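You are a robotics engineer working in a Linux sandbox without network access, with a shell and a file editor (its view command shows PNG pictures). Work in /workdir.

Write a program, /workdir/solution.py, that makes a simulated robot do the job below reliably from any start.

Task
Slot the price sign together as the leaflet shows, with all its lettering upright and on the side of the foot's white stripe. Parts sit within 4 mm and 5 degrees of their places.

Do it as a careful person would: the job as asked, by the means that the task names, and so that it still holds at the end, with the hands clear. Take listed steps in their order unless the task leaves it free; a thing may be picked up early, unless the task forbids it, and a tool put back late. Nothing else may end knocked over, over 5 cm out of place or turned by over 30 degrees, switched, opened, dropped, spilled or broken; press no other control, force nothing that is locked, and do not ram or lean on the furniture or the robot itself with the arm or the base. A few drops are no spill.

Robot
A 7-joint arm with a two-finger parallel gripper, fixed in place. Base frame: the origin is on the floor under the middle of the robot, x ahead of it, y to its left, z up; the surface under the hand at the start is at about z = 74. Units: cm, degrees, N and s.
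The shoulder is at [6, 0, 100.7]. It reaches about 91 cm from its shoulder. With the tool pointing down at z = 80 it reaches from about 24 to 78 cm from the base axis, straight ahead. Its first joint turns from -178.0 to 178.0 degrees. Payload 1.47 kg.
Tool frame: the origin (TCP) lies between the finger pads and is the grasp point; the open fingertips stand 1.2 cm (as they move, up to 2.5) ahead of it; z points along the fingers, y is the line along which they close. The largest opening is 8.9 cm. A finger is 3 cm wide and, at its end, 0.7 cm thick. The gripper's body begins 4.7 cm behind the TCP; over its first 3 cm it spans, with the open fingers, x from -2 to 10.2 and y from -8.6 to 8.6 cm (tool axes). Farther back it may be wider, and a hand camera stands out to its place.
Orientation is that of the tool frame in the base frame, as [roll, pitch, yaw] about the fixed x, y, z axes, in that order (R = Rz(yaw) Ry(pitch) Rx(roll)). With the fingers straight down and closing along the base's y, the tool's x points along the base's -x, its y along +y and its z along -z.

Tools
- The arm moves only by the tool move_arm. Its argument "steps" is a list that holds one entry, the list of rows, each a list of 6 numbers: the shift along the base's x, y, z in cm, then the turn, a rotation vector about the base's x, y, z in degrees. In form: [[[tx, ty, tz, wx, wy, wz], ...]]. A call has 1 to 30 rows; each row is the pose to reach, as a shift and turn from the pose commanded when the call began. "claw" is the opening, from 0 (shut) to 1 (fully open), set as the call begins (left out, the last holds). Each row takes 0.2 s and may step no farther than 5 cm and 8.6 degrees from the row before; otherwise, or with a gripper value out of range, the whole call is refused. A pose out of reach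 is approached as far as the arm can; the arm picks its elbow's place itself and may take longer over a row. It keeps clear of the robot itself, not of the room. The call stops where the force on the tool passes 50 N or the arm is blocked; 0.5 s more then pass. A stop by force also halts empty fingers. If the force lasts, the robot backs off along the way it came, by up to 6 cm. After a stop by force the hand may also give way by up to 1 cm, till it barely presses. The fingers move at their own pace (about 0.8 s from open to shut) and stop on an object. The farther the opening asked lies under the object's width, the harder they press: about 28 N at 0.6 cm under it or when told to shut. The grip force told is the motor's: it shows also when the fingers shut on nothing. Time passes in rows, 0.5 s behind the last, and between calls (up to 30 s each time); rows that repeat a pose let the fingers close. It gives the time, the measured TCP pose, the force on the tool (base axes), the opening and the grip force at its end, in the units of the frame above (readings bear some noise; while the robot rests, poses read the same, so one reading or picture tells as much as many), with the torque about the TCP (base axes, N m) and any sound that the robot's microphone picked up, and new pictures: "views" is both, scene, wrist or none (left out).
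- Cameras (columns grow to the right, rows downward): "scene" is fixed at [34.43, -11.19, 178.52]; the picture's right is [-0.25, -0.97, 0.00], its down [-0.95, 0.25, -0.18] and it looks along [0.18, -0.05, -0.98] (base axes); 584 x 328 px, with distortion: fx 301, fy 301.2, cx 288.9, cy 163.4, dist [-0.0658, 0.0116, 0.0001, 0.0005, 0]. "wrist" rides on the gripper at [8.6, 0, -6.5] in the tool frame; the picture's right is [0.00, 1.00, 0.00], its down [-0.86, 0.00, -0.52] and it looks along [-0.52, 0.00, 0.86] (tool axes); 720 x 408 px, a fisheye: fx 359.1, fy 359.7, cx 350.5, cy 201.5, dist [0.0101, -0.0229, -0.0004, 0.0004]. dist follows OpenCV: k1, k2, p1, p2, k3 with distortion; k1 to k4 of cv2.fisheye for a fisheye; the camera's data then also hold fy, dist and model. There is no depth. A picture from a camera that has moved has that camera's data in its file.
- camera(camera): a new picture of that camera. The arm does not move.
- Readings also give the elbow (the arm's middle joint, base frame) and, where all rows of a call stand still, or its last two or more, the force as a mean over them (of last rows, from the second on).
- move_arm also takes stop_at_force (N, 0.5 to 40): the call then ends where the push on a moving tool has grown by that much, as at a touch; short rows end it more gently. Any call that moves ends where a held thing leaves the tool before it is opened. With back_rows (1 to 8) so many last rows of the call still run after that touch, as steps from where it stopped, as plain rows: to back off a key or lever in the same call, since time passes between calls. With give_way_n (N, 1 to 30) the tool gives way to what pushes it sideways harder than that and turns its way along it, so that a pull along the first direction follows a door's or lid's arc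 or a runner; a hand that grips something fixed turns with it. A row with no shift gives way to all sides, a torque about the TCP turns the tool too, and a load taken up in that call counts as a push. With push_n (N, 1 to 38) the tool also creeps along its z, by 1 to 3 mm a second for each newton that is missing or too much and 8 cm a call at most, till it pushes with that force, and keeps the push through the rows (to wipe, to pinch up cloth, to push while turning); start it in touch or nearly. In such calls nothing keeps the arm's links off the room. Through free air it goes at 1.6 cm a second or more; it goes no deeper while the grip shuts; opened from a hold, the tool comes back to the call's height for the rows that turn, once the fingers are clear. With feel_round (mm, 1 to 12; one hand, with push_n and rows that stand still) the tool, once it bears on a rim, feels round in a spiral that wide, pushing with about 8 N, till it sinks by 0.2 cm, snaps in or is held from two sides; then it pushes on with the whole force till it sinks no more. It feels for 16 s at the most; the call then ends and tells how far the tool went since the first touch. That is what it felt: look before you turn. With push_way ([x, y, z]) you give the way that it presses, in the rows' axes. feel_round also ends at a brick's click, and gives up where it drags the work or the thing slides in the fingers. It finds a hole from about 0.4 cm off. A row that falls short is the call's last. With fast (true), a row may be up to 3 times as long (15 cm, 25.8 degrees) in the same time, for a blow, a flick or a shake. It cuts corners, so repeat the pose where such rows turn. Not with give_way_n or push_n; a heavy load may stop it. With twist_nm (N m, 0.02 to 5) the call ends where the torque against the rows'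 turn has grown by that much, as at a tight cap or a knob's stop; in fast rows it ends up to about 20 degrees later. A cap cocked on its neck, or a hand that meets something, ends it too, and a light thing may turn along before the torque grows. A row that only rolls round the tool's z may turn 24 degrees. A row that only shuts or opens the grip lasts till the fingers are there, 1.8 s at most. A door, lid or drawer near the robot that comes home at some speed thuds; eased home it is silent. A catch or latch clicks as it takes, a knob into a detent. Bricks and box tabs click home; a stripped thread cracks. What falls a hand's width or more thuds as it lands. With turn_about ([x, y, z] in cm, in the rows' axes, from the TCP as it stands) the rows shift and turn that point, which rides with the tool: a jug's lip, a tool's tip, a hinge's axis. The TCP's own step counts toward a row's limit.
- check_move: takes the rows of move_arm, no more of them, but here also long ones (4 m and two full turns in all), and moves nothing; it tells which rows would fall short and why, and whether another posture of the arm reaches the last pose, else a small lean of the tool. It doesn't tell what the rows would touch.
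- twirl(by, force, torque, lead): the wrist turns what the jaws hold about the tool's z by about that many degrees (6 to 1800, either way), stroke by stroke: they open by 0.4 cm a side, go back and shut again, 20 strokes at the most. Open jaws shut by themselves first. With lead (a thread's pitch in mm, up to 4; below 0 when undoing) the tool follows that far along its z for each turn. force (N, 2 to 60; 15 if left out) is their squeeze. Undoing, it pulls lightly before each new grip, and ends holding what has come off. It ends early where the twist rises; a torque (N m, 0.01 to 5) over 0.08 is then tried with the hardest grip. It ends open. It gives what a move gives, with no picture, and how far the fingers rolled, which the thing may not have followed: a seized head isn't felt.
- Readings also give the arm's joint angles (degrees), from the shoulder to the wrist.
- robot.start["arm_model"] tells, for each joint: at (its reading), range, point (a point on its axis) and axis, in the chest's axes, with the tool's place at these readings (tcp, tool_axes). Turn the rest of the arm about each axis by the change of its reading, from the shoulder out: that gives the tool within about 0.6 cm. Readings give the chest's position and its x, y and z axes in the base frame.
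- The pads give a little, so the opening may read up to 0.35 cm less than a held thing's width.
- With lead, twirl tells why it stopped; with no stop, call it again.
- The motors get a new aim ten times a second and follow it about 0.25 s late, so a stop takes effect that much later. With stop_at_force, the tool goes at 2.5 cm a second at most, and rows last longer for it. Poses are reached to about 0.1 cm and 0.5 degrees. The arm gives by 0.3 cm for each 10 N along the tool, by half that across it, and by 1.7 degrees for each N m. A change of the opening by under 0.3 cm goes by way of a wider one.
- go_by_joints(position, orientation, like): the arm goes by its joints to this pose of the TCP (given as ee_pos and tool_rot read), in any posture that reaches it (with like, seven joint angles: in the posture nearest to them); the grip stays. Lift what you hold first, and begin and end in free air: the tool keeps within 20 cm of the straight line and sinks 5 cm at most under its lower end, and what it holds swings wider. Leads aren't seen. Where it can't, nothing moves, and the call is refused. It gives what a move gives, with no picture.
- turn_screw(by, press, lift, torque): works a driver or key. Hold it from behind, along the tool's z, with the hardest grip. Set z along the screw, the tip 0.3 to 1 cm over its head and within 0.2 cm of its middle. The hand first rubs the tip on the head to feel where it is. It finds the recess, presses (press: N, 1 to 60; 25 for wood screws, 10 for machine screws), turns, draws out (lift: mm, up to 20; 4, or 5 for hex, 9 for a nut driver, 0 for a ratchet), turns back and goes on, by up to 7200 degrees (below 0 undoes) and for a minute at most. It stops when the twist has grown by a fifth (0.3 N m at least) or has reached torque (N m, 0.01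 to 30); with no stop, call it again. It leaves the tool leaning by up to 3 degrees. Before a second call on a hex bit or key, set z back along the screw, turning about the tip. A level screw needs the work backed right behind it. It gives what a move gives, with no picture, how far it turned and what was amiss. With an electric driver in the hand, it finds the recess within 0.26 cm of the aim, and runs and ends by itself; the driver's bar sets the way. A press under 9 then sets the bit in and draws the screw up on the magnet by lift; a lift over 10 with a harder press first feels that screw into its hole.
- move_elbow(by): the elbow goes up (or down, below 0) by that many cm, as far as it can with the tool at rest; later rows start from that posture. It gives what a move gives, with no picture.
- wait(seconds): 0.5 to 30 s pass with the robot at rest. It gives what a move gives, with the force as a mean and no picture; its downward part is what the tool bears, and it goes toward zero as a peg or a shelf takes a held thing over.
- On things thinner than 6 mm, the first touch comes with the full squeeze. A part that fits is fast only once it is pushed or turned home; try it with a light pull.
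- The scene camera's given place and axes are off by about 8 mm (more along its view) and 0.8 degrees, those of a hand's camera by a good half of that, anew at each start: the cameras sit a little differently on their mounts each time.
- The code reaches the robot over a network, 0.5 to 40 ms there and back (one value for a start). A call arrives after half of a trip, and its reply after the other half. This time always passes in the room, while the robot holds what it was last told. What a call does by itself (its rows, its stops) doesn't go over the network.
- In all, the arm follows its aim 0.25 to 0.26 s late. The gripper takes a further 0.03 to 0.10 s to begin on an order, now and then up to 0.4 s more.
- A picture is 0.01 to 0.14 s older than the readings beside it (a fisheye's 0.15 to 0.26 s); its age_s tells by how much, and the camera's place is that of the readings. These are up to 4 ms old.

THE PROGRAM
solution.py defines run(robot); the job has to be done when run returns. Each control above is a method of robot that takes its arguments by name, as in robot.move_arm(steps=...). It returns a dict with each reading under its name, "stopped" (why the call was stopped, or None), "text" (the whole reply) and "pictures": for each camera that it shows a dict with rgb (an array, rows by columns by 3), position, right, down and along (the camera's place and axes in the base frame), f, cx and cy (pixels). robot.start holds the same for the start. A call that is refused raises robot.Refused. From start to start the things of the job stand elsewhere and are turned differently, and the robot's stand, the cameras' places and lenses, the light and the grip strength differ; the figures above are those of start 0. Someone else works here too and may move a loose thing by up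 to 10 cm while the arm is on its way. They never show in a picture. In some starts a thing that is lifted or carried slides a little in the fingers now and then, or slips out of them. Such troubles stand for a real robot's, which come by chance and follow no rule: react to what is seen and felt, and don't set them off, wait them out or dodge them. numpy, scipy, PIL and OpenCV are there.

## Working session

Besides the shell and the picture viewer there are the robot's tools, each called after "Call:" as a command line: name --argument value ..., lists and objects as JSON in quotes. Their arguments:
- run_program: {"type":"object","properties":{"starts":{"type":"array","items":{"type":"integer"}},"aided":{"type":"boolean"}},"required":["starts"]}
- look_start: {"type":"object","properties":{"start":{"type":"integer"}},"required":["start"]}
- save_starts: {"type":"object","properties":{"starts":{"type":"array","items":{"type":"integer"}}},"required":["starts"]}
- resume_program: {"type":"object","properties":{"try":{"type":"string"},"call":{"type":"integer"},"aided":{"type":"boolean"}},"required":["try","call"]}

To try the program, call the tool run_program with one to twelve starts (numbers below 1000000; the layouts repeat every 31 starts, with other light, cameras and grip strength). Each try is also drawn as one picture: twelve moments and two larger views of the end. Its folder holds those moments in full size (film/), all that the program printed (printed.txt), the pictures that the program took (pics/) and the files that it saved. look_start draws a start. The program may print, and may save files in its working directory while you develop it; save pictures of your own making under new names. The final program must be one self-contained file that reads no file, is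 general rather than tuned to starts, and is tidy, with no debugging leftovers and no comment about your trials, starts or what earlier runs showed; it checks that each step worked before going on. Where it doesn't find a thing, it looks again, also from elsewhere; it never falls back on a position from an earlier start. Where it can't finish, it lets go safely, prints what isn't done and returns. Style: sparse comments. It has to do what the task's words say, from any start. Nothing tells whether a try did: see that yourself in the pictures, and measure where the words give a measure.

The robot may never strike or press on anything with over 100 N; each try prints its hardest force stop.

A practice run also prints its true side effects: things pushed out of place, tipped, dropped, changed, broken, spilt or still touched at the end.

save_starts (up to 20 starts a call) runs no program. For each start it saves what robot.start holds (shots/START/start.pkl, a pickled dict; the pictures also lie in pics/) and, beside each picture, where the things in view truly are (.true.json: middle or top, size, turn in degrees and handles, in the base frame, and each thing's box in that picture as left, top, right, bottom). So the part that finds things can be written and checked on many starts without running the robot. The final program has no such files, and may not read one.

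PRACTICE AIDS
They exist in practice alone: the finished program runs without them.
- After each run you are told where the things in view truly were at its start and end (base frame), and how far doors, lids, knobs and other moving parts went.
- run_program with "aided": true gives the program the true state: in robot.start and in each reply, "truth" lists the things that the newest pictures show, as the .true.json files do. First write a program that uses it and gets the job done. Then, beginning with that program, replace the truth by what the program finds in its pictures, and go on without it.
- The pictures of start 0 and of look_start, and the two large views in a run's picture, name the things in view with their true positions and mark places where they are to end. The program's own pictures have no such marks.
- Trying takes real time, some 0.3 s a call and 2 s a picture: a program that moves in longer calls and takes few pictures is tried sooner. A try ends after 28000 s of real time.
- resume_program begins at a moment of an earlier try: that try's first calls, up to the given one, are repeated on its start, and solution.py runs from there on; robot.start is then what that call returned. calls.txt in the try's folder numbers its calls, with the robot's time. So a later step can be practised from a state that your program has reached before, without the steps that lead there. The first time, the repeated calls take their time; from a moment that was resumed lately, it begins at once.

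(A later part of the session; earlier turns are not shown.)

```bash
cd /workdir && wc -l src/*.py && cat src/a_geom.py && cat src/f_plan.py
```

```text
  135 src/a_geom.py
  224 src/b_view.py
  134 src/c_search.py
  237 src/d_arm.py
  204 src/e_scene.py
  230 src/f_plan.py
  513 src/g_job.py
 1677 total
"""Slot the price sign together: uprights, then blue, red and yellow slats, then the header.

Parts are found with the wrist camera by fitting their edges. Poses are 4x4 matrices in cm.
A part's x runs along the sign, its z is up and its lettering (or stripe) faces its -y.
"""
import contextlib
import functools
import itertools
from collections import namedtuple

import cv2
import numpy as np
from numpy.linalg import inv, norm
from scipy.spatial.transform import Rotation


class Trouble(Exception):
    """A step did not work out."""


def shift(x=0.0, y=0.0, z=0.0):
    pose = np.eye(4)
    pose[:3, 3] = x, y, z
    return pose


def spin(vector):
    pose = np.eye(4)
    pose[:3, :3] = Rotation.from_rotvec(vector, degrees=True).as_matrix()
    return pose


def turn(axis, degrees):
    return spin(np.eye(3)["xyz".index(axis)] * degrees)


def apply(pose, points):
    return points @ pose[:3, :3].T + pose[:3, 3]


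def placed(pose, position):
    pose = pose.copy()
    pose[:3, 3] = position
    return pose


def turn_between(a, b):
    return Rotation.from_matrix(b[:3, :3] @ a[:3, :3].T).as_rotvec(degrees=True)


def apart(a, b):
    return norm(a[:3, 3] - b[:3, 3]), norm(turn_between(a, b))


def between(a, b, share):
    return placed(spin(turn_between(a, b) * share) @ a, a[:3, 3] + (b - a)[:3, 3] * share)


def heading_of(vector):
    return np.degrees(np.arctan2(vector[1], vector[0]))


def grid(*axes):
    return np.stack(np.meshgrid(*axes, indexing="ij"), -1).reshape(-1, len(axes))


def first(count, things):
    return list(itertools.islice(things, count))


def box_corners(half):
    return grid(*[(-h, h) for h in half])


ALONE, DOWN, ABOUT = np.eye(4), turn("y", 180), turn("z", 180)
LOOKALIKES = (ALONE, ABOUT, DOWN, ABOUT @ DOWN)


class Shape:
    """A box, perhaps with a chamfered tenon at each end, and sample points along its edges."""

    def __init__(self, colour, half, step, tenon=None):
        self.colour, self.half = colour, np.array(half)
        self.boxes = [self.half]
        self.edges = self.box_edges(self.half, step)
        if tenon:
            stem, tip = np.array(tenon) - [0, 0, 0.3], np.array(tenon) - [0.17, 0.17, 0]
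            self.boxes += [stem, tip]
            body, stem, tip = self.edges, self.box_edges(stem, step), self.box_edges(tip, step / 1.5)
            self.edges = np.vstack([body[(body[:, 1, 1] == 0) | (abs(body[:, 0, 1]) > 0.65)],
                                    stem[(stem[:, 1, 2] == 1) & (abs(stem[:, 0, 2]) > half[2] + 0.1)],
                                    tip[tip[:, 1, 2] == 0]])
        self.corners = np.vstack([box_corners(box) for box in self.boxes])
        self.lengthwise = ALONE if half[2] > half[0] else turn("y", 90)

    @staticmethod
    def box_edges(half, step):
        """Rows of point, direction and the normals of the two faces that meet there."""
        samples = []
        for axis, a, b in itertools.product(range(3), (-1, 1), (-1, 1)):
            along, one, two = np.roll(np.eye(3), -axis, 0)
            for s in np.linspace(0.15 - half[axis], half[axis] - 0.15, max(4, int(2 * half[axis] / step))):
                samples.append([along * s + (one * a + two * b) * half, along, one * a, two * b])
        return np.array(samples)


FOOT = Shape("wood", (14.5, 4.5, 1.4), 0.5)
UPRIGHT = Shape("wood", (1.2, 1.1, 7.0), 0.25, tenon=(0.6, 0.8, 8.9))
HEADER = Shape("wood", (14.0, 1.5, 2.25), 0.4)
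SLAT_HALVES = {"name": (7.05, 0.4, 2.3), "price": (3.05, 0.4, 2.3)}
RESTS = {"name": Shape("wood", (6.45, 7.2, 0.8), 0.3), "price": Shape("wood", (2.45, 7.2, 0.8), 0.3)}
SLOT_PITCH, SLOT_FLOOR = 5.5, 0.6
MORTISES = (4.0, 11.5, -11.5)
BAYS = {"name": -3.75, "price": 7.75}
ROWS = ("blue", "red", "yellow")
TENON = 1.9
TABLE, CLUTTER = 74.0, 21.5
EYE = shift(8.6, 0.0, -6.5) @ turn("y", -31)


def finger_reach(opening):
    return 1.2 + 1.3 * np.sqrt(max(0.0, 1 - (opening / 8.9) ** 2))


def finger_drop(opening, lean):
    """How far below the TCP the fingers end when the hand leans by this angle."""
    return finger_reach(opening) * np.cos(np.radians(lean)) + 1.5 * abs(np.sin(np.radians(lean)))


def finger_boxes(tool, opening):
    tip, boxes = finger_reach(opening), []
    for side in (-1, 1):
        boxes.append((tool @ shift(0, side * (opening / 2 + 0.6), tip / 2 - 1.4), (1.65, 0.6, tip / 2 + 1.6)))
        boxes.append((tool @ shift(0, side * (opening / 2 + 1.7), -3.9), (1.9, 1.6, 3.1)))
    return boxes + [(tool @ shift(0, 0, -7.2), (2.4, 8.0, 2.8))]


Grip = namedtuple("Grip", "pose width cost seats")
Plan = namedtuple("Plan", "cost grip rock opening joints")


class Goal(namedtuple("Goal", "place foot depth", defaults=(None, 0.0))):
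    """A place on the foot, with the depth of its socket, or else a pose on the table."""

    @property
    def pose(self):
        return self.foot.pose @ self.place if self.foot else self.place


def hand_at(heading, lean, x, z):
    return turn("z", heading) @ shift(x, 0, z) @ turn("y", lean) @ DOWN


def grips_from_above(part):
    size = 2 * part.shape.half
    if part.kind == "header":
        for heading, lean, x in itertools.product((0, 180), (0, 15, 30), (0, -4, 4)):
            yield Grip(hand_at(heading, lean, x, 1.8), size[1], lean / 20 + abs(x), x == 0)
    if part.kind in BAYS:
        for heading, lean in itertools.product((0, 180), (0, 12)):
            yield Grip(hand_at(heading, lean, 0, 3.1), size[1], lean / 8, True)
    if part.kind == "price":
        for heading, lean in itertools.product((90, 270), (0, 20, 35)):
            yield Grip(hand_at(heading, lean, 0, 1.9), size[0], lean / 40, False)


def grips_along(part, frame):
    """Grips from the frame's -x side. A slanted hand can turn a part from lying to standing on end, and back."""
    depth, width, length = 2 * part.shape.half @ abs(frame[:3, :3])
    end = 4.0 if part.kind == "header" else length / 2 - 0.9
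    for lean, shallow, z in itertools.product((45, 55, 35, 15, 0, -25), (0, 0.9), (0.7, 2.2, 4.0, 6.0, -2.5, -5.0)):
        if abs(z) > end or shallow and depth < 2:
            continue
        seats = part.kind == "upright" and lean > 30 and 0 < z < 5 and not shallow
        pose = frame @ hand_at(0, lean - 90, min(depth - 0.2, 2.6) - shallow - depth / 2 - finger_drop(width, lean), z)
        yield Grip(pose, width, 0.6 * (lean != 45) + 0.7 * abs(z - 0.7) + 2 * (not seats) + 2 * shallow, seats)


@functools.lru_cache(maxsize=None)
def grips(part):
    """Poses of the tool in the part's frame; with some of them the part can't go into the sign."""
    frames = [part.shape.lengthwise @ end @ turn("z", roll) for end in (ALONE, DOWN) for roll in (0, 90, 180, 270)]
    if part.kind == "price":
        frames += [way @ turn("z", 90) for way in LOOKALIKES]
    return list(grips_from_above(part)) + [grip for frame in frames for grip in grips_along(part, frame)]


def stages(part):
    """The attitudes in which the part rests on the table, by how many grips they are from the sign."""
    if part.kind == "upright":
        return [[turn("y", 90) @ turn("z", roll) for roll in (0, 90, 180, 270)]]
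    return [[ALONE], [turn("y", 90), turn("y", -90)], [turn("x", angle) for angle in (90, -90, 180)]]


def rockings(part, pose, grip, boxes):
    """For more reach, the closing fingers can swivel a lying upright or tip a standing part a little."""
    yield ALONE, 0
    if part.kind == "upright" and grip.seats and (pose @ grip.pose)[2, 2] < -0.5:
        for angle in (-18, -10, 10, 18):
            rock = shift(z=grip.pose[2, 3]) @ spin(pose[2, :3] * angle) @ shift(z=-grip.pose[2, 3])
            if gap_to(apply(pose @ rock, part.shape.corners), 0, boxes) > 0.5:
                yield rock, abs(angle) / 10
    elif part.kind != "upright" and grip.seats and pose[2, 2] > 0.99:
        for angle in (-9, -5, 5, 9):
            yield shift(z=-1.8) @ turn("x", angle) @ shift(z=1.8), abs(angle) / 5


def seat_goals(part, foot, place):
    top = FOOT.half[2] + 2 * UPRIGHT.half[2] + TENON
    depth = top - place[2, 3] + part.shape.half[2] if part.kind in BAYS else TENON
    return [Goal(place @ way, foot, depth) for way in (LOOKALIKES if part.kind == "upright" else [ALONE])]


def stop_short(part, goal, tool):
    """How far above its seat a slat has to be let go, because the hand doesn't fit between the uprights."""
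    if not goal.foot or part.kind not in BAYS:
        return 0.0
    tenon_tops = goal.pose[2, 3] - part.shape.half[2] + goal.depth
    return max(0.0, tenon_tops - 6.0 + 5 * norm(tool[:2, 2]) - tool[2, 3])


class Planner:
    def __init__(self, arm, scene):
        self.arm, self.scene = arm, scene

    def awkwardness(self, tool, lift, opening, boxes):
        """Cost of having the hand at this pose and this much above it; inf if it can't be there."""
        slack = min(self.arm.slack(tool), self.arm.slack(shift(z=lift) @ tool)) if tool[2, 2] < -0.5 else 0
        if slack < 0.3:
            return np.inf
        points, radii = hand_points(opening)
        points = apply(tool, points)
        lowest = (points[:, 2] - radii).min() - self.scene.camera.table
        if lowest < 0.1 or self.arm.depth_at_back(points, radii) > 0:
            return np.inf
        gap = gap_to(points, radii, boxes)
        return np.inf if gap < 0.1 else 2 * max(0, 1.2 - gap) + max(0, 1.8 - slack) + max(0, slack - 38) / 3

    def goal_cost(self, part, goal, hand, width):
        tool = goal.pose @ hand
        short = stop_short(part, goal, tool)
        boxes = [] if goal.foot and part.kind in BAYS else self.scene.boxes(part)
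        return self.awkwardness(shift(z=short) @ tool, goal.depth + 0.6 - short, width + 1.4, boxes)

    def choose_goal(self, part, goals, hand, width):
        """The easiest of these goals with this hold: (cost, goal, joints above it)."""
        best = np.inf, None, None
        rough = sorted(((self.goal_cost(part, goal, hand, width), goal) for goal in goals), key=lambda g: g[0])
        for cost, goal in rough[:6]:
            if cost < best[0]:
                joints, strain = self.arm.posture(shift(z=goal.depth + 0.6) @ goal.pose @ hand, self.scene.boxes(part))
                best = min(best, (cost + strain, goal, joints), key=lambda option: option[0])
        return best

    def holds(self, part, goals, among):
        """Those of the grips with which the part can be brought to one of the goals, that cost included."""
        for grip in among:
            cost = min([self.goal_cost(part, goal, grip.pose, grip.width)
                        for goal in goals if grip.seats or not goal.foot], default=np.inf)
            if cost < np.inf:
                yield grip._replace(cost=grip.cost + cost)

    def picks(self, part, pose, among):
        """Plans, still without a posture, for taking the part from this pose with these grips."""
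        boxes = self.scene.boxes(part)
        for grip in among:
            options = [(self.awkwardness(pose @ rock @ grip.pose, 1.5, grip.width + gape, boxes) + cost + 1.2 * (gape < 2),
                        rock, min(8.8, grip.width + gape))
                       for rock, cost in rockings(part, pose, grip, boxes) for gape in ((2.4, 1.3) if not cost else (2.6,))]
            cost, rock, opening = min(options, key=lambda option: option[0])
            if cost < np.inf:
                yield Plan(cost + grip.cost, grip, rock, opening, None)

    def plan(self, part, goals):
        """The easiest way to take the part so that it can be brought to one of these goals, or None."""
        best, boxes = None, self.scene.boxes(part)
        plans = self.picks(part, part.pose, self.holds(part, goals, grips(part)))
        for plan in sorted(plans, key=lambda plan: plan.cost)[:20]:
            if best and plan.cost > best.cost:
                break
            tool = part.pose @ plan.rock @ plan.grip.pose
            points, radii = hand_points(plan.opening)
            if min(gap_to(apply(pose, points), radii, boxes) for pose in self.arm.ladder(tool)) > 0:
                joints, strain = self.arm.posture(tool, boxes)
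                cost = plan.cost + strain + self.choose_goal(part, goals, plan.grip.pose, plan.grip.width)[0]
                if cost < (best.cost if best else np.inf):
                    best = plan._replace(cost=cost, joints=joints)
        return best

    def spots(self, part, near, attitudes, keep_clear=()):
        """Free places on the table where the part can be set down in these attitudes, the handiest first."""
        table, boxes, found = self.scene.camera.table, self.scene.boxes(part) + list(keep_clear), []
        length = abs(attitudes[0][0, :3]) @ part.shape.boxes[-1]
        for x, y, yaw in grid(np.arange(38.0, 66, 4), np.arange(-44.0, 20, 4), np.arange(0, 360, 30)):
            line = apply(shift(x, y, table + 1) @ turn("z", yaw), grid(np.linspace(-length, length, 9), [0], [0]))
            gap = gap_to(line, 1.5, boxes) if self.on_free_table(line) else 0
            if gap > 3:
                found.append((max(0, 8 - gap) + norm([x, y] - near[:2, 3]) / 15 + abs(np.hypot(x, y) - 52) / 10, x, y, yaw))
        for (_, x, y, yaw), attitude in itertools.product(sorted(found)[:240], attitudes):
            yield Goal(shift(x, y, table + abs(attitude[2, :3]) @ part.shape.half) @ turn("z", yaw) @ attitude)

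    def staging(self, part, goals):
        """Spots where the part can be set down on its way to the goals, as far along that way as one grip gets it."""
        at_hand = [plan.grip for plan in self.picks(part, part.pose, grips(part))]
        for attitudes in stages(part) if at_hand else ():
            onward = sorted(self.holds(part, goals[:12], grips(part)), key=lambda grip: grip.cost)
            onward = [grip for grip in onward if grip.cost < onward[0].cost + 1]
            goals = first(60, (spot for spot in self.spots(part, part.pose, attitudes)
                               if any(plan.cost < onward[0].cost + 2 for plan in self.picks(part, spot.pose, onward))))
            spots = first(24, (spot for spot in goals if any(self.holds(part, [spot], at_hand))))
            if spots and self.plan(part, spots):
                return spots
        return []

    def shove(self, part):
        """How shut fingers can push a hemmed-in part to where it can be gripped: tool pose and step, or None."""
        boxes, table, middle = self.scene.boxes(part), self.scene.camera.table, part.pose[:3, 3]
        rim, axis = apply(part.pose, part.shape.edges[::3, 0]), (part.pose @ part.shape.lengthwise)[:3, 2]
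        least = max(-0.3, min(0.3, gap_to(rim, 0, boxes) - 0.15))
        blocked = set()
        for distance, side in itertools.product(np.arange(2.0, 23, 2), (0, 180, 90, 270)):
            way = turn("z", heading_of(axis) + side)[:3, 0]
            step, extent = way * distance, ((middle - rim) @ way).max()
            if side in blocked or gap_to(rim + step, least, boxes) < 0:
                blocked.add(side)
                continue
            if not (self.on_free_table(np.array([middle + step + way * extent]))
                    and any(plan.cost < 6 for plan in self.picks(part, shift(*step) @ part.pose, grips(part)))):
                continue
            height = middle[2] - extent * axis[2] * (axis @ way) - 0.3
            for heading, lean, lift in itertools.product((0, 180, 90, 270), (0, 25), (0, 0.3)):
                hand = hand_at(heading_of(way) + heading, lean, 0, 0)
                tips = apply(hand, box_corners((1.5, 0.7, 0)) + [0, 0, finger_reach(0)])
                point = middle - way * (extent + 0.7 + (tips @ way).max())
                tool = shift(*point[:2], max(height, table + 0.25) + lift - tips[:, 2].min()) @ hand
                path = [shift(*(step + 0.7 * way) * k) @ tool for k in np.linspace(0, 1, 8)]
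                if (all(self.awkwardness(pose, 6, 0, boxes) < np.inf for pose in path)
                        and all(gap_to(apply(pose, hand_points(0)[0]), hand_points(0)[1], boxes + part.boxes) > 0
                                for pose in self.arm.ladder(tool))
                        and self.arm.follow(self.arm.posture(tool, boxes)[0], path) is not None):
                    return tool, step + 0.7 * way
        return None

    def on_free_table(self, points):
        """Whether the first look round showed bare table, or only the sign's own parts, at these points."""
        cells = np.round((points[:, :2] - [AREA_X[0], AREA_Y[0]]) / CELL).astype(int)
        inside = ((cells >= 0) & (cells < self.scene.free.shape)).all()
        return inside and self.scene.free[cells[:, 0], cells[:, 1]].all()

    def viewpoint(self, point, azimuths, slant, distance):
        """The easiest pose from which the camera looks at the point, heading along one of these azimuths."""
        best, options = (np.inf, None, None), []
        for azimuth, roll in itertools.product(azimuths, range(0, 360, 45)):
            eye = shift(*point) @ turn("z", azimuth) @ turn("y", 180 - slant) @ turn("z", roll)
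            for extra in range(0, 21, 2):
                tool = eye @ shift(z=-distance - extra) @ inv(EYE)
                if self.arm.headroom(tool) > 0:
                    break
            if self.arm.slack(tool) > 2 and tool[2, 2] < -0.3 and self.arm.depth_at_back(*self.arm.outline(tool)) < 0:
                options.append((extra / 10 + 0.4 * abs(np.sin(np.radians(roll))) + apart(tool, self.arm.tool)[1] / 150, tool))
        for cost, tool in sorted(options, key=lambda option: option[0])[:10]:
            if cost < best[0]:
                joints, strain = self.arm.posture(tool, self.scene.boxes())
                best = min(best, (cost + strain, tool, joints), key=lambda option: option[0])
        return best[1:]
```

```bash
cd /workdir && cat src/g_job.py
```

```text
WIDE = 8.9
TOURS = (
    (((60, 14, 118), 0, 31), ((58, -34, 118), 0, 31), ((55, -36, 106), -90, 0), ((50, 10, 106), 70, 0)),
    (((44, 20, 112), 30, 35), ((64, -10, 112), 0, 31), ((42, -40, 112), -40, 35), ((40, -8, 114), -70, 20)),
    (((56, 0, 124), -90, 31), ((52, -46, 114), -20, 25), ((52, 28, 114), 40, 25)),
)
SETBACKS_PER_STEP, SETBACKS_IN_ALL = 7, 24


class Job:
    def __init__(self, robot):
        self.camera = Camera()
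        self.arm, self.scene = Arm(robot, self.camera), Scene(self.camera)
        self.planner = Planner(self.arm, self.scene)
        self.held = self.hold = self.seen_hold = self.width = None
        self.faults = set()
        slats = [([slat], shift(BAYS[slat.kind], 0, FOOT.half[2] + (2 * (i // 2) + 1) * slat.shape.half[2]))
                 for i, slat in enumerate(self.scene.slats)]
        self.steps = [(self.scene.uprights, shift(x, 0, FOOT.half[2] + UPRIGHT.half[2])) for x in MORTISES]
        self.steps += slats + [([self.scene.header], shift(z=FOOT.half[2] + 2 * UPRIGHT.half[2] + HEADER.half[2]))]

    @property
    def steps_left(self):
        return [(parts, place) for parts, place in self.steps if not any(part.place is place for part in parts)]

    # Looking

    @property
    def screens(self):
        return [(self.arm.tool @ self.hold, half) for half in self.held.shape.boxes[:2]] if self.held else []

    def look_from(self, position, heading, lean):
        tool = turn("z", heading + 180) @ turn("y", lean) @ DOWN
        tool = self.arm.within_reach(placed(tool, position - tool[:3, :3] @ EYE[:3, 3]), 3)
        if self.scene.free is not None:
            tool = self.arm.within_reach(shift(z=max(0.0, 0.5 - self.arm.headroom(tool))) @ tool, 3)
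        joints = self.arm.posture(tool)[0]
        return [] if joints is None else [self.arm.travel(tool, joints, WIDE, look=True)]

    def look_at(self, point, azimuths, slant, distance):
        tool, joints = self.planner.viewpoint(point, azimuths, slant, distance)
        return [] if tool is None else [self.arm.travel(tool, joints, None if self.held else WIDE, look=True)]

    def look_round(self, point):
        return [view for side, slant in ((90, 32), (0, 32), (-90, 32), (180, 20))
                for view in self.look_at(point, heading_of(point) + side + np.array([0, -25, 25]), slant, 28)]

    def survey(self):
        """Look round till every part is found."""
        scene = self.scene
        for tour in TOURS:
            views = [view for stop in tour for view in self.look_from(*stop)]
            if scene.free is None:
                scene.get_bearings(views)
            lost = scene.update(views, [part for part in scene.parts if part.place is None])
            if scene.free is None and scene.foot.pose is not None:
                above = [min(scene.foot.pose[0, 3], 66), scene.foot.pose[1, 3], self.camera.table + 21]
                scene.calibrate(views + self.look_from(above, 70, 31) + self.look_from(above, -70, 31), (0.6, 0.3))
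                lost = scene.update(views, lost)
                scene.chart_table(views)
            scene.read_facings(views)
            for part in lost:
                if scene.free is not None and part.kind not in ("foot", "rest"):
                    if part.last_pose is not None or tour is TOURS[-1]:
                        self.track_down(part, views)
            note('survey', [(p.name[:8], None if p.pose is None else (p.pose[:3, 3], round(heading_of(p.pose[:2, 0])))) for p in scene.parts])
            note('mount', self.camera.mount[:3, 3], turn_between(ALONE, self.camera.mount), self.camera.table)
            if all(part.pose is not None or part.kind == "rest" for part in lost):
                return
        if scene.foot.pose is None:
            raise Trouble("the foot is not to be found")

    def track_down(self, part, views):
        """Look closely wherever these views show the lost part's colour."""
        scene = self.scene
        for point in Traces(views, part.shape.colour, scene.known, scene.free).places(part):
            note('trace of', part.name, point)
            close = self.look_round(point)
            if len(close) > 1:
                scene.find_any_way(part, close, point)
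            if part.pose is not None:
                return scene.read_facings(close)

    def read_facing(self, part):
        for aside, way in itertools.product((0, 35), (0, 180)):
            if part.facing_known or abs(part.pose[2, 1]) > 0.7:
                return
            front = heading_of(part.pose[:2, 1] * np.sign(part.pose[:2, 1] @ part.pose[:2, 3]))
            views = self.look_at(part.pose[:3, 3], [front + way + aside, front + way - aside - 15], 38, 26)
            if views and not self.scene.confirm(part, views):
                raise Trouble(f"the {part.name} is no longer where it was")
            self.scene.read_facings(views)

    def see_held(self, view, hold):
        """Fit the held part, which may have slid out between the pads."""
        best, boxes = None, self.scene.boxes()
        for reach, out in ((0, 0), (0.5, 0.3), (0.5, 1.0), (0.5, 1.7)):
            fit = Fit([(self.held.shape, ALONE)], view.tool @ shift(z=out) @ hold, [view],
                      (0.3, 0.15, 0.5, 0.3, 0.2, 0.3), reach, boxes, view.tool)
            best = fit if best is None or fit.match > best.match + 0.1 else best
            if best.match > 0.8:
                break
        note('held', self.held.name, (inv(view.tool) @ best.pose - hold)[:3, 3], f'{best.seen:.0f} {best.match:.2f} {best.tint:.2f}')
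        return placed(hold, apply(inv(view.tool), best.pose[:3, 3])) if best.good else hold

    def check_hold(self, view):
        """Follow the held part if it has slid in the fingers."""
        if abs(self.arm.opening - self.width) > 0.35:
            raise Trouble(f"the {self.held.name} has slipped")
        slid = (self.see_held(view, self.seen_hold) - self.seen_hold)[:3, 3]
        slid *= abs(slid) > ([0.1, np.inf, 0.1] if self.held.kind == "upright" else [0.35, np.inf, 0.2])
        if slid.any(): note('SLID', slid)
        self.hold, self.seen_hold = shift(*slid) @ self.hold, shift(*slid) @ self.seen_hold
        self.arm.load = apply(self.hold, self.held.shape.corners)

    def find_sign(self):
        foot, before = self.scene.foot, self.scene.foot.pose
        views = self.look_at(before[:3, 3], range(0, 360, 45), 15, 40)
        if not views or self.scene.update(views, [foot], self.screens):
            self.scene.put(foot, before)
            raise Trouble("the foot is no longer where it was")

    # Taking and putting

    def approach(self, part, goals):
        """Plan a grip and check the part from above it, again if the part has moved. None if there is no grip."""
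        arm = self.arm
        for _ in range(3):
            plan, planned = self.planner.plan(part, goals), part.pose
            if plan is None:
                break
            note('plan', part.name, round(plan.cost, 2), plan.grip.pose[:3, 2], plan.grip.pose[:3, 3], turn_between(ALONE, plan.rock), plan.opening, plan.joints)
            tool = part.pose @ plan.rock @ plan.grip.pose
            back, up = (0, 8) if tool[2, 2] > -0.85 else (7, 19) if part.kind == "header" else (0, 6.5)
            lookout = arm.within_reach(shift(*tool[:2, 0] * back, up) @ tool, min(2.0, arm.slack(tool)))
            if not self.scene.confirm(part, [arm.travel(lookout, plan.joints, plan.opening, look=True)]):
                raise Trouble(f"the {part.name} is no longer where it was")
            distance, angle = apart(planned, part.pose)
            note('hover', part.pose[:3, 3] - planned[:3, 3], angle)
            if distance < 0.5 and angle < 3:
                break
        return plan

    def take(self, part, goals):
        """Pick the part up with a hold that suits one of the goals; False if there is no such hold."""
        arm = self.arm
        for _ in range(2):
            plan = self.approach(part, goals)
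            if plan is None:
                return False
            pose = part.pose @ plan.rock
            tool, up = pose @ plan.grip.pose, pose[:3, :3] @ part.pose[2, :3]
            above = arm.within_reach(shift(*4 * up) @ tool, 0.3)
            arm.ease(above)
            if arm.feel(arm.aim @ inv(above) @ tool, 4) and apart(arm.tool, tool)[0] > 0.25:
                arm.move(above)
                raise Trouble(f"the fingers met something on the way to the {part.name}")
            view = arm.grip(0, look=True)
            excess = arm.opening - plan.grip.width
            if abs(excess) < (0.1 if part.kind == "upright" else 0.15 + 0.03 * plan.grip.width):
                self.held, self.width, part.pose = part, arm.opening, None
                self.hold = self.squared(inv(arm.tool) @ pose)
                self.seen_hold = self.see_held(view, self.hold)
                arm.load = apply(self.hold, part.shape.corners)
                self.set_ceiling()
                arm.slide(1.5 * up, pace=1)
                return True
            arm.grip(plan.opening)
            arm.move(above)
            if part.kind != "upright" or abs(excess) > 0.3:
                break
            # Only its width tells which of an upright's faces is up.
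            part.pose = part.pose @ turn("z", 90)
        raise Trouble(f"the fingers did not get the {part.name} squarely")

    @staticmethod
    def squared(hold):
        """The hold as the closed pads force it: centred between them and flat against them."""
        axis = hold[:3, abs(hold[1, :3]).argmax()]
        hold = spin(np.degrees(np.cross(axis, [0, np.sign(axis[1]), 0]))) @ hold
        return shift(y=-hold[1, 3]) @ hold

    def set_ceiling(self):
        tops = [apply(part.pose, part.shape.corners)[:, 2].max() for part in self.scene.known]
        self.arm.ceiling = max([TABLE + CLUTTER] + [top + 2.5 for top in tops])

    def lookout(self, goal, joints):
        """A pose beside the socket's mouth from which the held part doesn't hide the sign."""
        arm = self.arm
        tool = arm.within_reach(shift(z=goal.depth + 3) @ goal.pose @ inv(self.hold), 0.5)
        ways = [-tool[:2, 2]] if self.held.kind == "upright" else [goal.pose[:2, 1], -goal.pose[:2, 1]]
        for way in sorted(ways, key=lambda way: way @ tool[:2, 3]) if goal.foot else ():
            path = [shift(*way / norm(way) * step) @ tool for step in (3, 5.5, 8)]
            if (arm.slack(path[-1]) > 0.5 and arm.follow(joints, path + arm.ladder(path[-1])) is not None
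                    and arm.depth_at_back(*arm.outline(path[-1])) < 0
                    and all(gap_to(*arm.outline(pose), self.scene.boxes()) > 0.8 for pose in path)):
                return path[-1]
        return tool

    def sight(self, goals, again):
        """Go to the easiest of the goals and check the hold and the sign from beside it."""
        arm, scene = self.arm, self.scene
        for attempt in range(2):
            _, goal, joints = self.planner.choose_goal(self.held, goals, inv(self.hold), self.width)
            if goal is None:
                raise Trouble(f"the {self.held.name} can't be brought to its place")
            lookout = self.lookout(goal, joints)
            if again and not attempt and apart(arm.tool, lookout)[0] < 15 and apart(arm.tool, lookout)[1] < 30:
                view = arm.move(placed(lookout, [*arm.aim[:2, 3], lookout[2, 3]]), lookout, look=True)
            else:
                view = arm.travel(lookout, joints, look=True)
            self.check_hold(view)
            if not goal.foot:
                break
            fit = scene.fit(scene.foot, [view], 0.3, screens=self.screens)
            note('sign', fit.change, f'{fit.seen:.0f} {fit.match:.2f} {fit.tint:.2f}')
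            if fit.good and (again or attempt or apart(scene.foot.pose, fit.pose)[0] > 0.25):
                scene.put(scene.foot, fit.pose)
            if fit.good or attempt:
                break
            self.find_sign()
        return goal

    def put(self, goals):
        """Carry the held part to the easiest of the goals, lower it in and let go."""
        step = 0.22 if self.held.kind in BAYS else 0.4
        for attempt, (x, y) in enumerate([(0, 0), (0, 0), (0, 1), (0, -1), (1, 0), (-1, 0)]):
            goal = self.sight(goals, attempt > 0)
            try:
                if self.lower(goal._replace(place=shift(x * step, y * step) @ goal.place)):
                    return self.let_go(goal)
            except Trouble:
                # What slips out over its socket may well have slid home.
                if goal.foot and "left the tool" in (self.arm.stopped or ""):
                    return self.let_go(goal)
                raise
        raise Trouble(f"the {self.held.name} would not go in")

    def lower(self, goal):
        """Feel the held part down into its socket; False, and raised again, if it stays on the rim or misses."""
        arm, seat = self.arm, goal.pose @ inv(self.hold)
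        above, short = shift(z=goal.depth + 0.6) @ seat, stop_short(self.held, goal, seat)
        caught = goal.depth - TENON - 1 if goal.foot and self.held.kind in BAYS else 1.2
        arm.ease(above)
        weight, height, halts = arm.force[2], goal.depth + 0.6, []
        while height > -1 and len(halts) < 6 and not (len(halts) > 2 and halts[-3] - halts[-1] < 0.04):
            if goal.depth and height > goal.depth + 0.2:
                arm.slide((0, 0, -1.3), guard=3.5, pace=0.25)
            elif height > short + 1.2:
                arm.slide((0, 0, short + 0.7 - height), guard=4, pace=0.35)
            else:
                arm.slide((0, 0, (short or -1.2) - height), guard=5 if goal.foot else 2.5, pace=0.3, rest=2 * bool(short))
            height = arm.tool[2, 3] - seat[2, 3]
            note('lower', arm.tool[:3, 3] - seat[:3, 3], arm.force, bool(arm.stopped))
            if height < short + 0.25 and (arm.stopped or short):
                return True
            if arm.stopped:
                halts.append(height)
                arm.slide((0, 0, -0.3), rest=3)
                note('  push', arm.force)
                arm.slide((*np.clip(arm.force[:2] * 0.05, -0.15, 0.15), 0.15), rest=1)
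        if -1 < height < caught:
            return True
        arm.slide((0, 0, 0.9), pace=0.5, rest=4)
        if arm.force[2] < weight - 2:
            note('WEDGED', arm.force)
            arm.slide((0, 0, -0.9), pace=0.3)
            return True
        arm.slide((0, 0, above[2, 3] + 1 - arm.aim[2, 3]))
        return False

    def let_go(self, goal):
        arm, part = self.arm, self.held
        arm.grip(min(8.8, self.width + (1.2 if part.kind in BAYS and goal.foot else 2.4)))
        self.held, arm.load = None, np.zeros((0, 3))
        self.scene.put(part, goal.pose)
        self.set_ceiling()
        arm.slide((0, 0, 4), pace=1.5)

    def set_aside(self, part, spots):
        if not self.take(part, spots):
            raise Trouble(f"the {part.name} is out of reach")
        self.put(spots)

    def free_hand(self):
        """Set down whatever is still in the hand."""
        arm, part = self.arm, self.held
        if not part:
            return
        arm.grip(0)
        if arm.opening < 0.3:
            self.held, arm.load = None, np.zeros((0, 3))
            return
        self.width, hand = arm.opening, inv(self.hold)
        spots = (spot for attitudes in stages(part) for spot in self.planner.spots(part, arm.tool, attitudes))
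        spots = first(16, (spot for spot in spots if self.planner.goal_cost(part, spot, hand, self.width) < 3))
        goal = self.sight(spots + [Goal(part.last_pose)], False)
        arm.move(shift(z=-1.5) @ goal.pose @ inv(self.hold), guard=3, pace=0.4)
        self.let_go(Goal(placed(goal.pose, apply(arm.tool, self.hold[:3, 3]))))

    def shove(self, part):
        """Push a part that the fingers can't get round to a freer place, and find it again."""
        arm, push = self.arm, self.planner.shove(part)
        if push is None:
            raise Trouble(f"the {part.name} is out of reach")
        tool, step = push
        note('shove', part.name, tool[:3, 3], tool[:3, 2], step)
        arm.travel(shift(z=3) @ tool, opening=0)
        if not arm.feel(tool, 3, pace=0.4) or apart(arm.tool, tool)[0] < 0.4:
            arm.feel(shift(*step) @ arm.aim, 5 if part.kind != "header" else 9, pace=0.5)
            arm.slide(-0.5 * step / norm(step))
        arm.slide((0, 0, 3), pace=1.5)
        part.pose, part.last_pose = None, shift(*step) @ part.pose
        self.survey()

    # The foot

    def sign_cost(self, pose):
        """How awkward the steps that are left would be with the foot at this pose."""
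        worst, foot = 0, Part("foot", FOOT, "foot", pose)
        for (part, *_), place in self.steps_left[::-1]:
            worst = max(worst, min(grip.cost + self.planner.goal_cost(part, goal, grip.pose, grip.width)
                                   for grip in grips(part) if grip.seats and grip.cost < 2
                                   for goal in seat_goals(part, foot, place)))
            if worst == np.inf:
                break
        return worst

    def hook(self, foot, side):
        """The tool with a finger corner at the mouth of each of the two close mortises."""
        return foot @ shift(BAYS["price"], 0, FOOT.half[2]) @ hand_at(side, 45, 0, 0) @ shift(1.5, 0, -finger_reach(6.7))

    def foot_moves(self, boxes):
        """Poses to which the foot can be drawn with nothing in its way, the nearest first."""
        foot = self.scene.foot.pose
        toward = heading_of(self.arm.shoulder - foot[:3, 3])
        rim = FOOT.edges[FOOT.edges[:, 0, 2] == FOOT.half[2], 0][::2] * [1, 1, 0]
        least = min(1.2, gap_to(apply(foot, rim), 0, boxes) - 0.3)
        moves = grid(np.arange(2.0, 24, 1.5), (0, -25, 25, -50, 50, -85, 85, 180), (0, -12, 12, -25, 25))
        for distance, way, yaw in sorted(moves, key=lambda move: move[0] + abs(move[2]) / 5):
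            step = (turn("z", toward + way) @ shift(distance))[:3, 3]
            path = [shift(*step * k) @ foot @ turn("z", yaw * k) for k in (0.25, 0.5, 0.75, 1)]
            if (self.arm.slack(path[-1] @ shift(7.75, 0, 24) @ DOWN) > -3
                    and self.planner.on_free_table(apply(path[-1], rim * 0.8))
                    and all(gap_to(apply(pose, rim), least, boxes) > 0 for pose in path)):
                yield path[-1]

    def better_foot_pose(self, boxes):
        for pose in self.foot_moves(boxes):
            way = pose[:3, 3] - self.scene.foot.pose[:3, 3]
            if self.sign_cost(shift(*-1.5 * way / norm(way)) @ pose) < 0.2 and self.sign_cost(pose) < 0.2:
                return pose
        return None

    def draw_foot(self, target):
        scene, arm, foot = self.scene, self.arm, self.scene.foot
        note('drag to', target[:3, 3], heading_of(target[:2, 0]))
        before, boxes = foot.pose, scene.boxes(foot)
        side = min((90, -90), key=lambda side: sum(
            self.planner.awkwardness(self.hook(pose, side), 2, 6.7, boxes) + arm.posture(self.hook(pose, side))[1]
            for pose in (before, target)))
        view = arm.travel(arm.within_reach(shift(z=12) @ self.hook(before, side), 1), opening=6.7, look=True)
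        if not scene.confirm(foot, [view]) or apart(before, foot.pose)[0] > 1:
            raise Trouble("the foot is no longer where it was")
        above = shift(z=0.8) @ self.hook(foot.pose, side)
        arm.ease(above)
        arm.slide((0, 0, -2.2), guard=3, pace=0.4)
        if arm.stopped and arm.tool[2, 3] < above[2, 3] - 1.3:
            arm.grip(5.7)
            grasp = arm.aim
            arm.move(target @ inv(foot.pose) @ arm.aim, guard=20, pace=0.6)
            scene.put(foot, arm.tool @ inv(grasp) @ foot.pose)
            arm.grip(6.7)
        arm.slide((0, 0, 3))
        self.find_sign()

    def make_foot_handy(self):
        """Draw the empty foot to where the arm can reach every place on it."""
        scene = self.scene
        for _ in range(4):
            if scene.seated or self.sign_cost(scene.foot.pose) < 0.6:
                return
            target = self.better_foot_pose(scene.boxes(scene.foot))
            if target is not None:
                self.draw_foot(target)
                continue
            target = self.better_foot_pose(scene.boxes(scene.foot, scene.header))
            if target is None:
                return
            spots = self.planner.spots(scene.header, scene.header.pose, [ALONE], [(target, FOOT.half + 2)])
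            self.set_aside(scene.header, first(40, spots))

    # The steps

    def fetch(self, parts, place):
        """End with one of these parts in the hand, held so that it can go to its place."""
        scene, planner = self.scene, self.planner
        goals = seat_goals(parts[0], scene.foot, place)

        def effort(part):
            plan, gap = planner.plan(part, goals), gap_to(apply(part.pose, part.shape.edges[:, 0]), 0, scene.foot.boxes)
            return gap > 0.5, (plan.cost if plan else 99) + gap / 10

        for _ in range(7):
            loose = [part for part in parts if part.place is None and part.pose is not None]
            if not loose:
                raise Trouble(f"the {parts[0].name} is not to be found")
            part = min(loose, key=effort) if loose[1:] else loose[0]
            self.read_facing(part)
            if part.facing_known and self.take(part, goals):
                return goals
            spots = planner.staging(part, goals)
            if spots:
                self.set_aside(part, spots)
            else:
                self.shove(part)
        raise Trouble(f"the {parts[0].name} can't be taken the right way round")

    def install(self, parts, place):
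        self.make_foot_handy()
        goals = self.fetch(parts, place)
        part = self.held
        self.put(goals)
        part.place, part.checked = place, False
        self.scene.put(self.scene.foot, self.scene.foot.pose)

    def press(self, part, seen):
        """Press the part down with shut fingers; an upright is first pinched straight by its tenon."""
        arm, foot, pinch = self.arm, self.scene.foot.pose, part.kind == "upright"
        top = placed(foot, [*part.pose[:2, 3], seen[2, 3] + part.shape.half[2] + 0.5])
        across = 90 * (pinch and abs(seen[:3, 2] @ foot[:3, 0]) > abs(seen[:3, 2] @ foot[:3, 1]))
        tools = [top @ hand_at(across + heading, lean, 0, finger_drop(0, lean))
                 for lean in ((0,) if part.kind in BAYS else (0, 25)) for heading in (0, 180)]
        lift = shift(z=arm.ceiling - top[2, 3])
        options = [(*arm.posture(lift @ tool), tool) for tool in tools if arm.depth_at_back(*arm.outline(tool)) < 0]
        joints, _, tool = min(options, key=lambda option: option[1], default=(None, 0, None))
        note('press', part.name, across, joints)
        if joints is None:
            return
        arm.travel(lift @ tool, joints, 4 * pinch)
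        if not arm.feel(tool, 5, pace=0.35):
            arm.grip(0)
            arm.feel(shift(z=-3) @ tool, 8, pace=0.3)
            arm.grip(4 * pinch)
        arm.move(lift @ tool, pace=1.5)

    def mend(self, part):
        """Look closely at a doubtful part and press it home. A new one that is well out of place is loose again."""
        scene = self.scene
        for presses_left in (2, 1, 0):
            views = self.look_round(part.pose[:3, 3])
            if not scene.confirm(scene.foot, views):
                raise Trouble("the foot is no longer where it was")
            misfit, seen = scene.misfit(part, views)
            note('MEND', part.name, misfit)
            if misfit < 1 or seen is None or not presses_left:
                break
            self.press(part, seen)
        if misfit > 2.5 and not part.checked:
            part.place, part.pose = None, seen
            raise Trouble(f"the {part.name} is not in its place")
        if misfit > 1 and not part.checked:
            self.faults.add(part)

    def check(self):
        """See that the newest part sits home and that the uprights still stand straight."""
        scene, foot, views = self.scene, self.scene.foot, []
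        doubtful = [part for part in scene.seated if not part.checked or part.kind == "upright" and self.steps_left]
        for slant, asides in ((40, (0, -25, 25)), (28, (-45, 45))):
            if doubtful:
                azimuths = heading_of(foot.pose[:2, 1]) + grid((0, 180), asides).sum(1)
                views += self.look_at(apply(foot.pose, np.array([0, 0, 8.0])), azimuths, slant, 32)
                if scene.confirm(foot, views):
                    note('foot', foot.pose[:3, 3], round(heading_of(foot.pose[:2, 0]), 1))
                    doubtful = [part for part in doubtful if scene.misfit(part, views)[0] > 0.8]
        for part in doubtful:
            self.mend(part)
        for part in scene.seated:
            part.checked = True

    def run(self):
        setbacks, unsure = [], True
        while self.steps_left or not self.scene.header.checked:
            try:
                if unsure:
                    self.free_hand()
                    self.survey()
                    unsure = False
                if all(part.checked for part in self.scene.seated):
                    self.install(*self.steps_left[0])
                else:
                    self.check()
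            except (Trouble, self.arm.robot.Refused) as trouble:
                note(">> Trouble:", trouble)
                unsure = True
                setbacks.append(sum(part.checked for part in self.scene.seated))
                if setbacks.count(setbacks[-1]) > SETBACKS_PER_STEP or len(setbacks) > SETBACKS_IN_ALL:
                    return self.give_up(trouble)
        for part in self.faults:
            print(f"Not done: the {part.name} may not sit fully home.")

    def give_up(self, trouble):
        for action in (self.free_hand, self.free_hand, self.arm.rise):
            with contextlib.suppress(Trouble, self.arm.robot.Refused):
                action()
        missing = [parts[0].name for parts, _ in self.steps_left]
        print(f"Not done: {trouble}. Missing from the sign: {', '.join(missing) or 'nothing, but it is unchecked'}.")


def run(robot):
    Job(robot).run()
```

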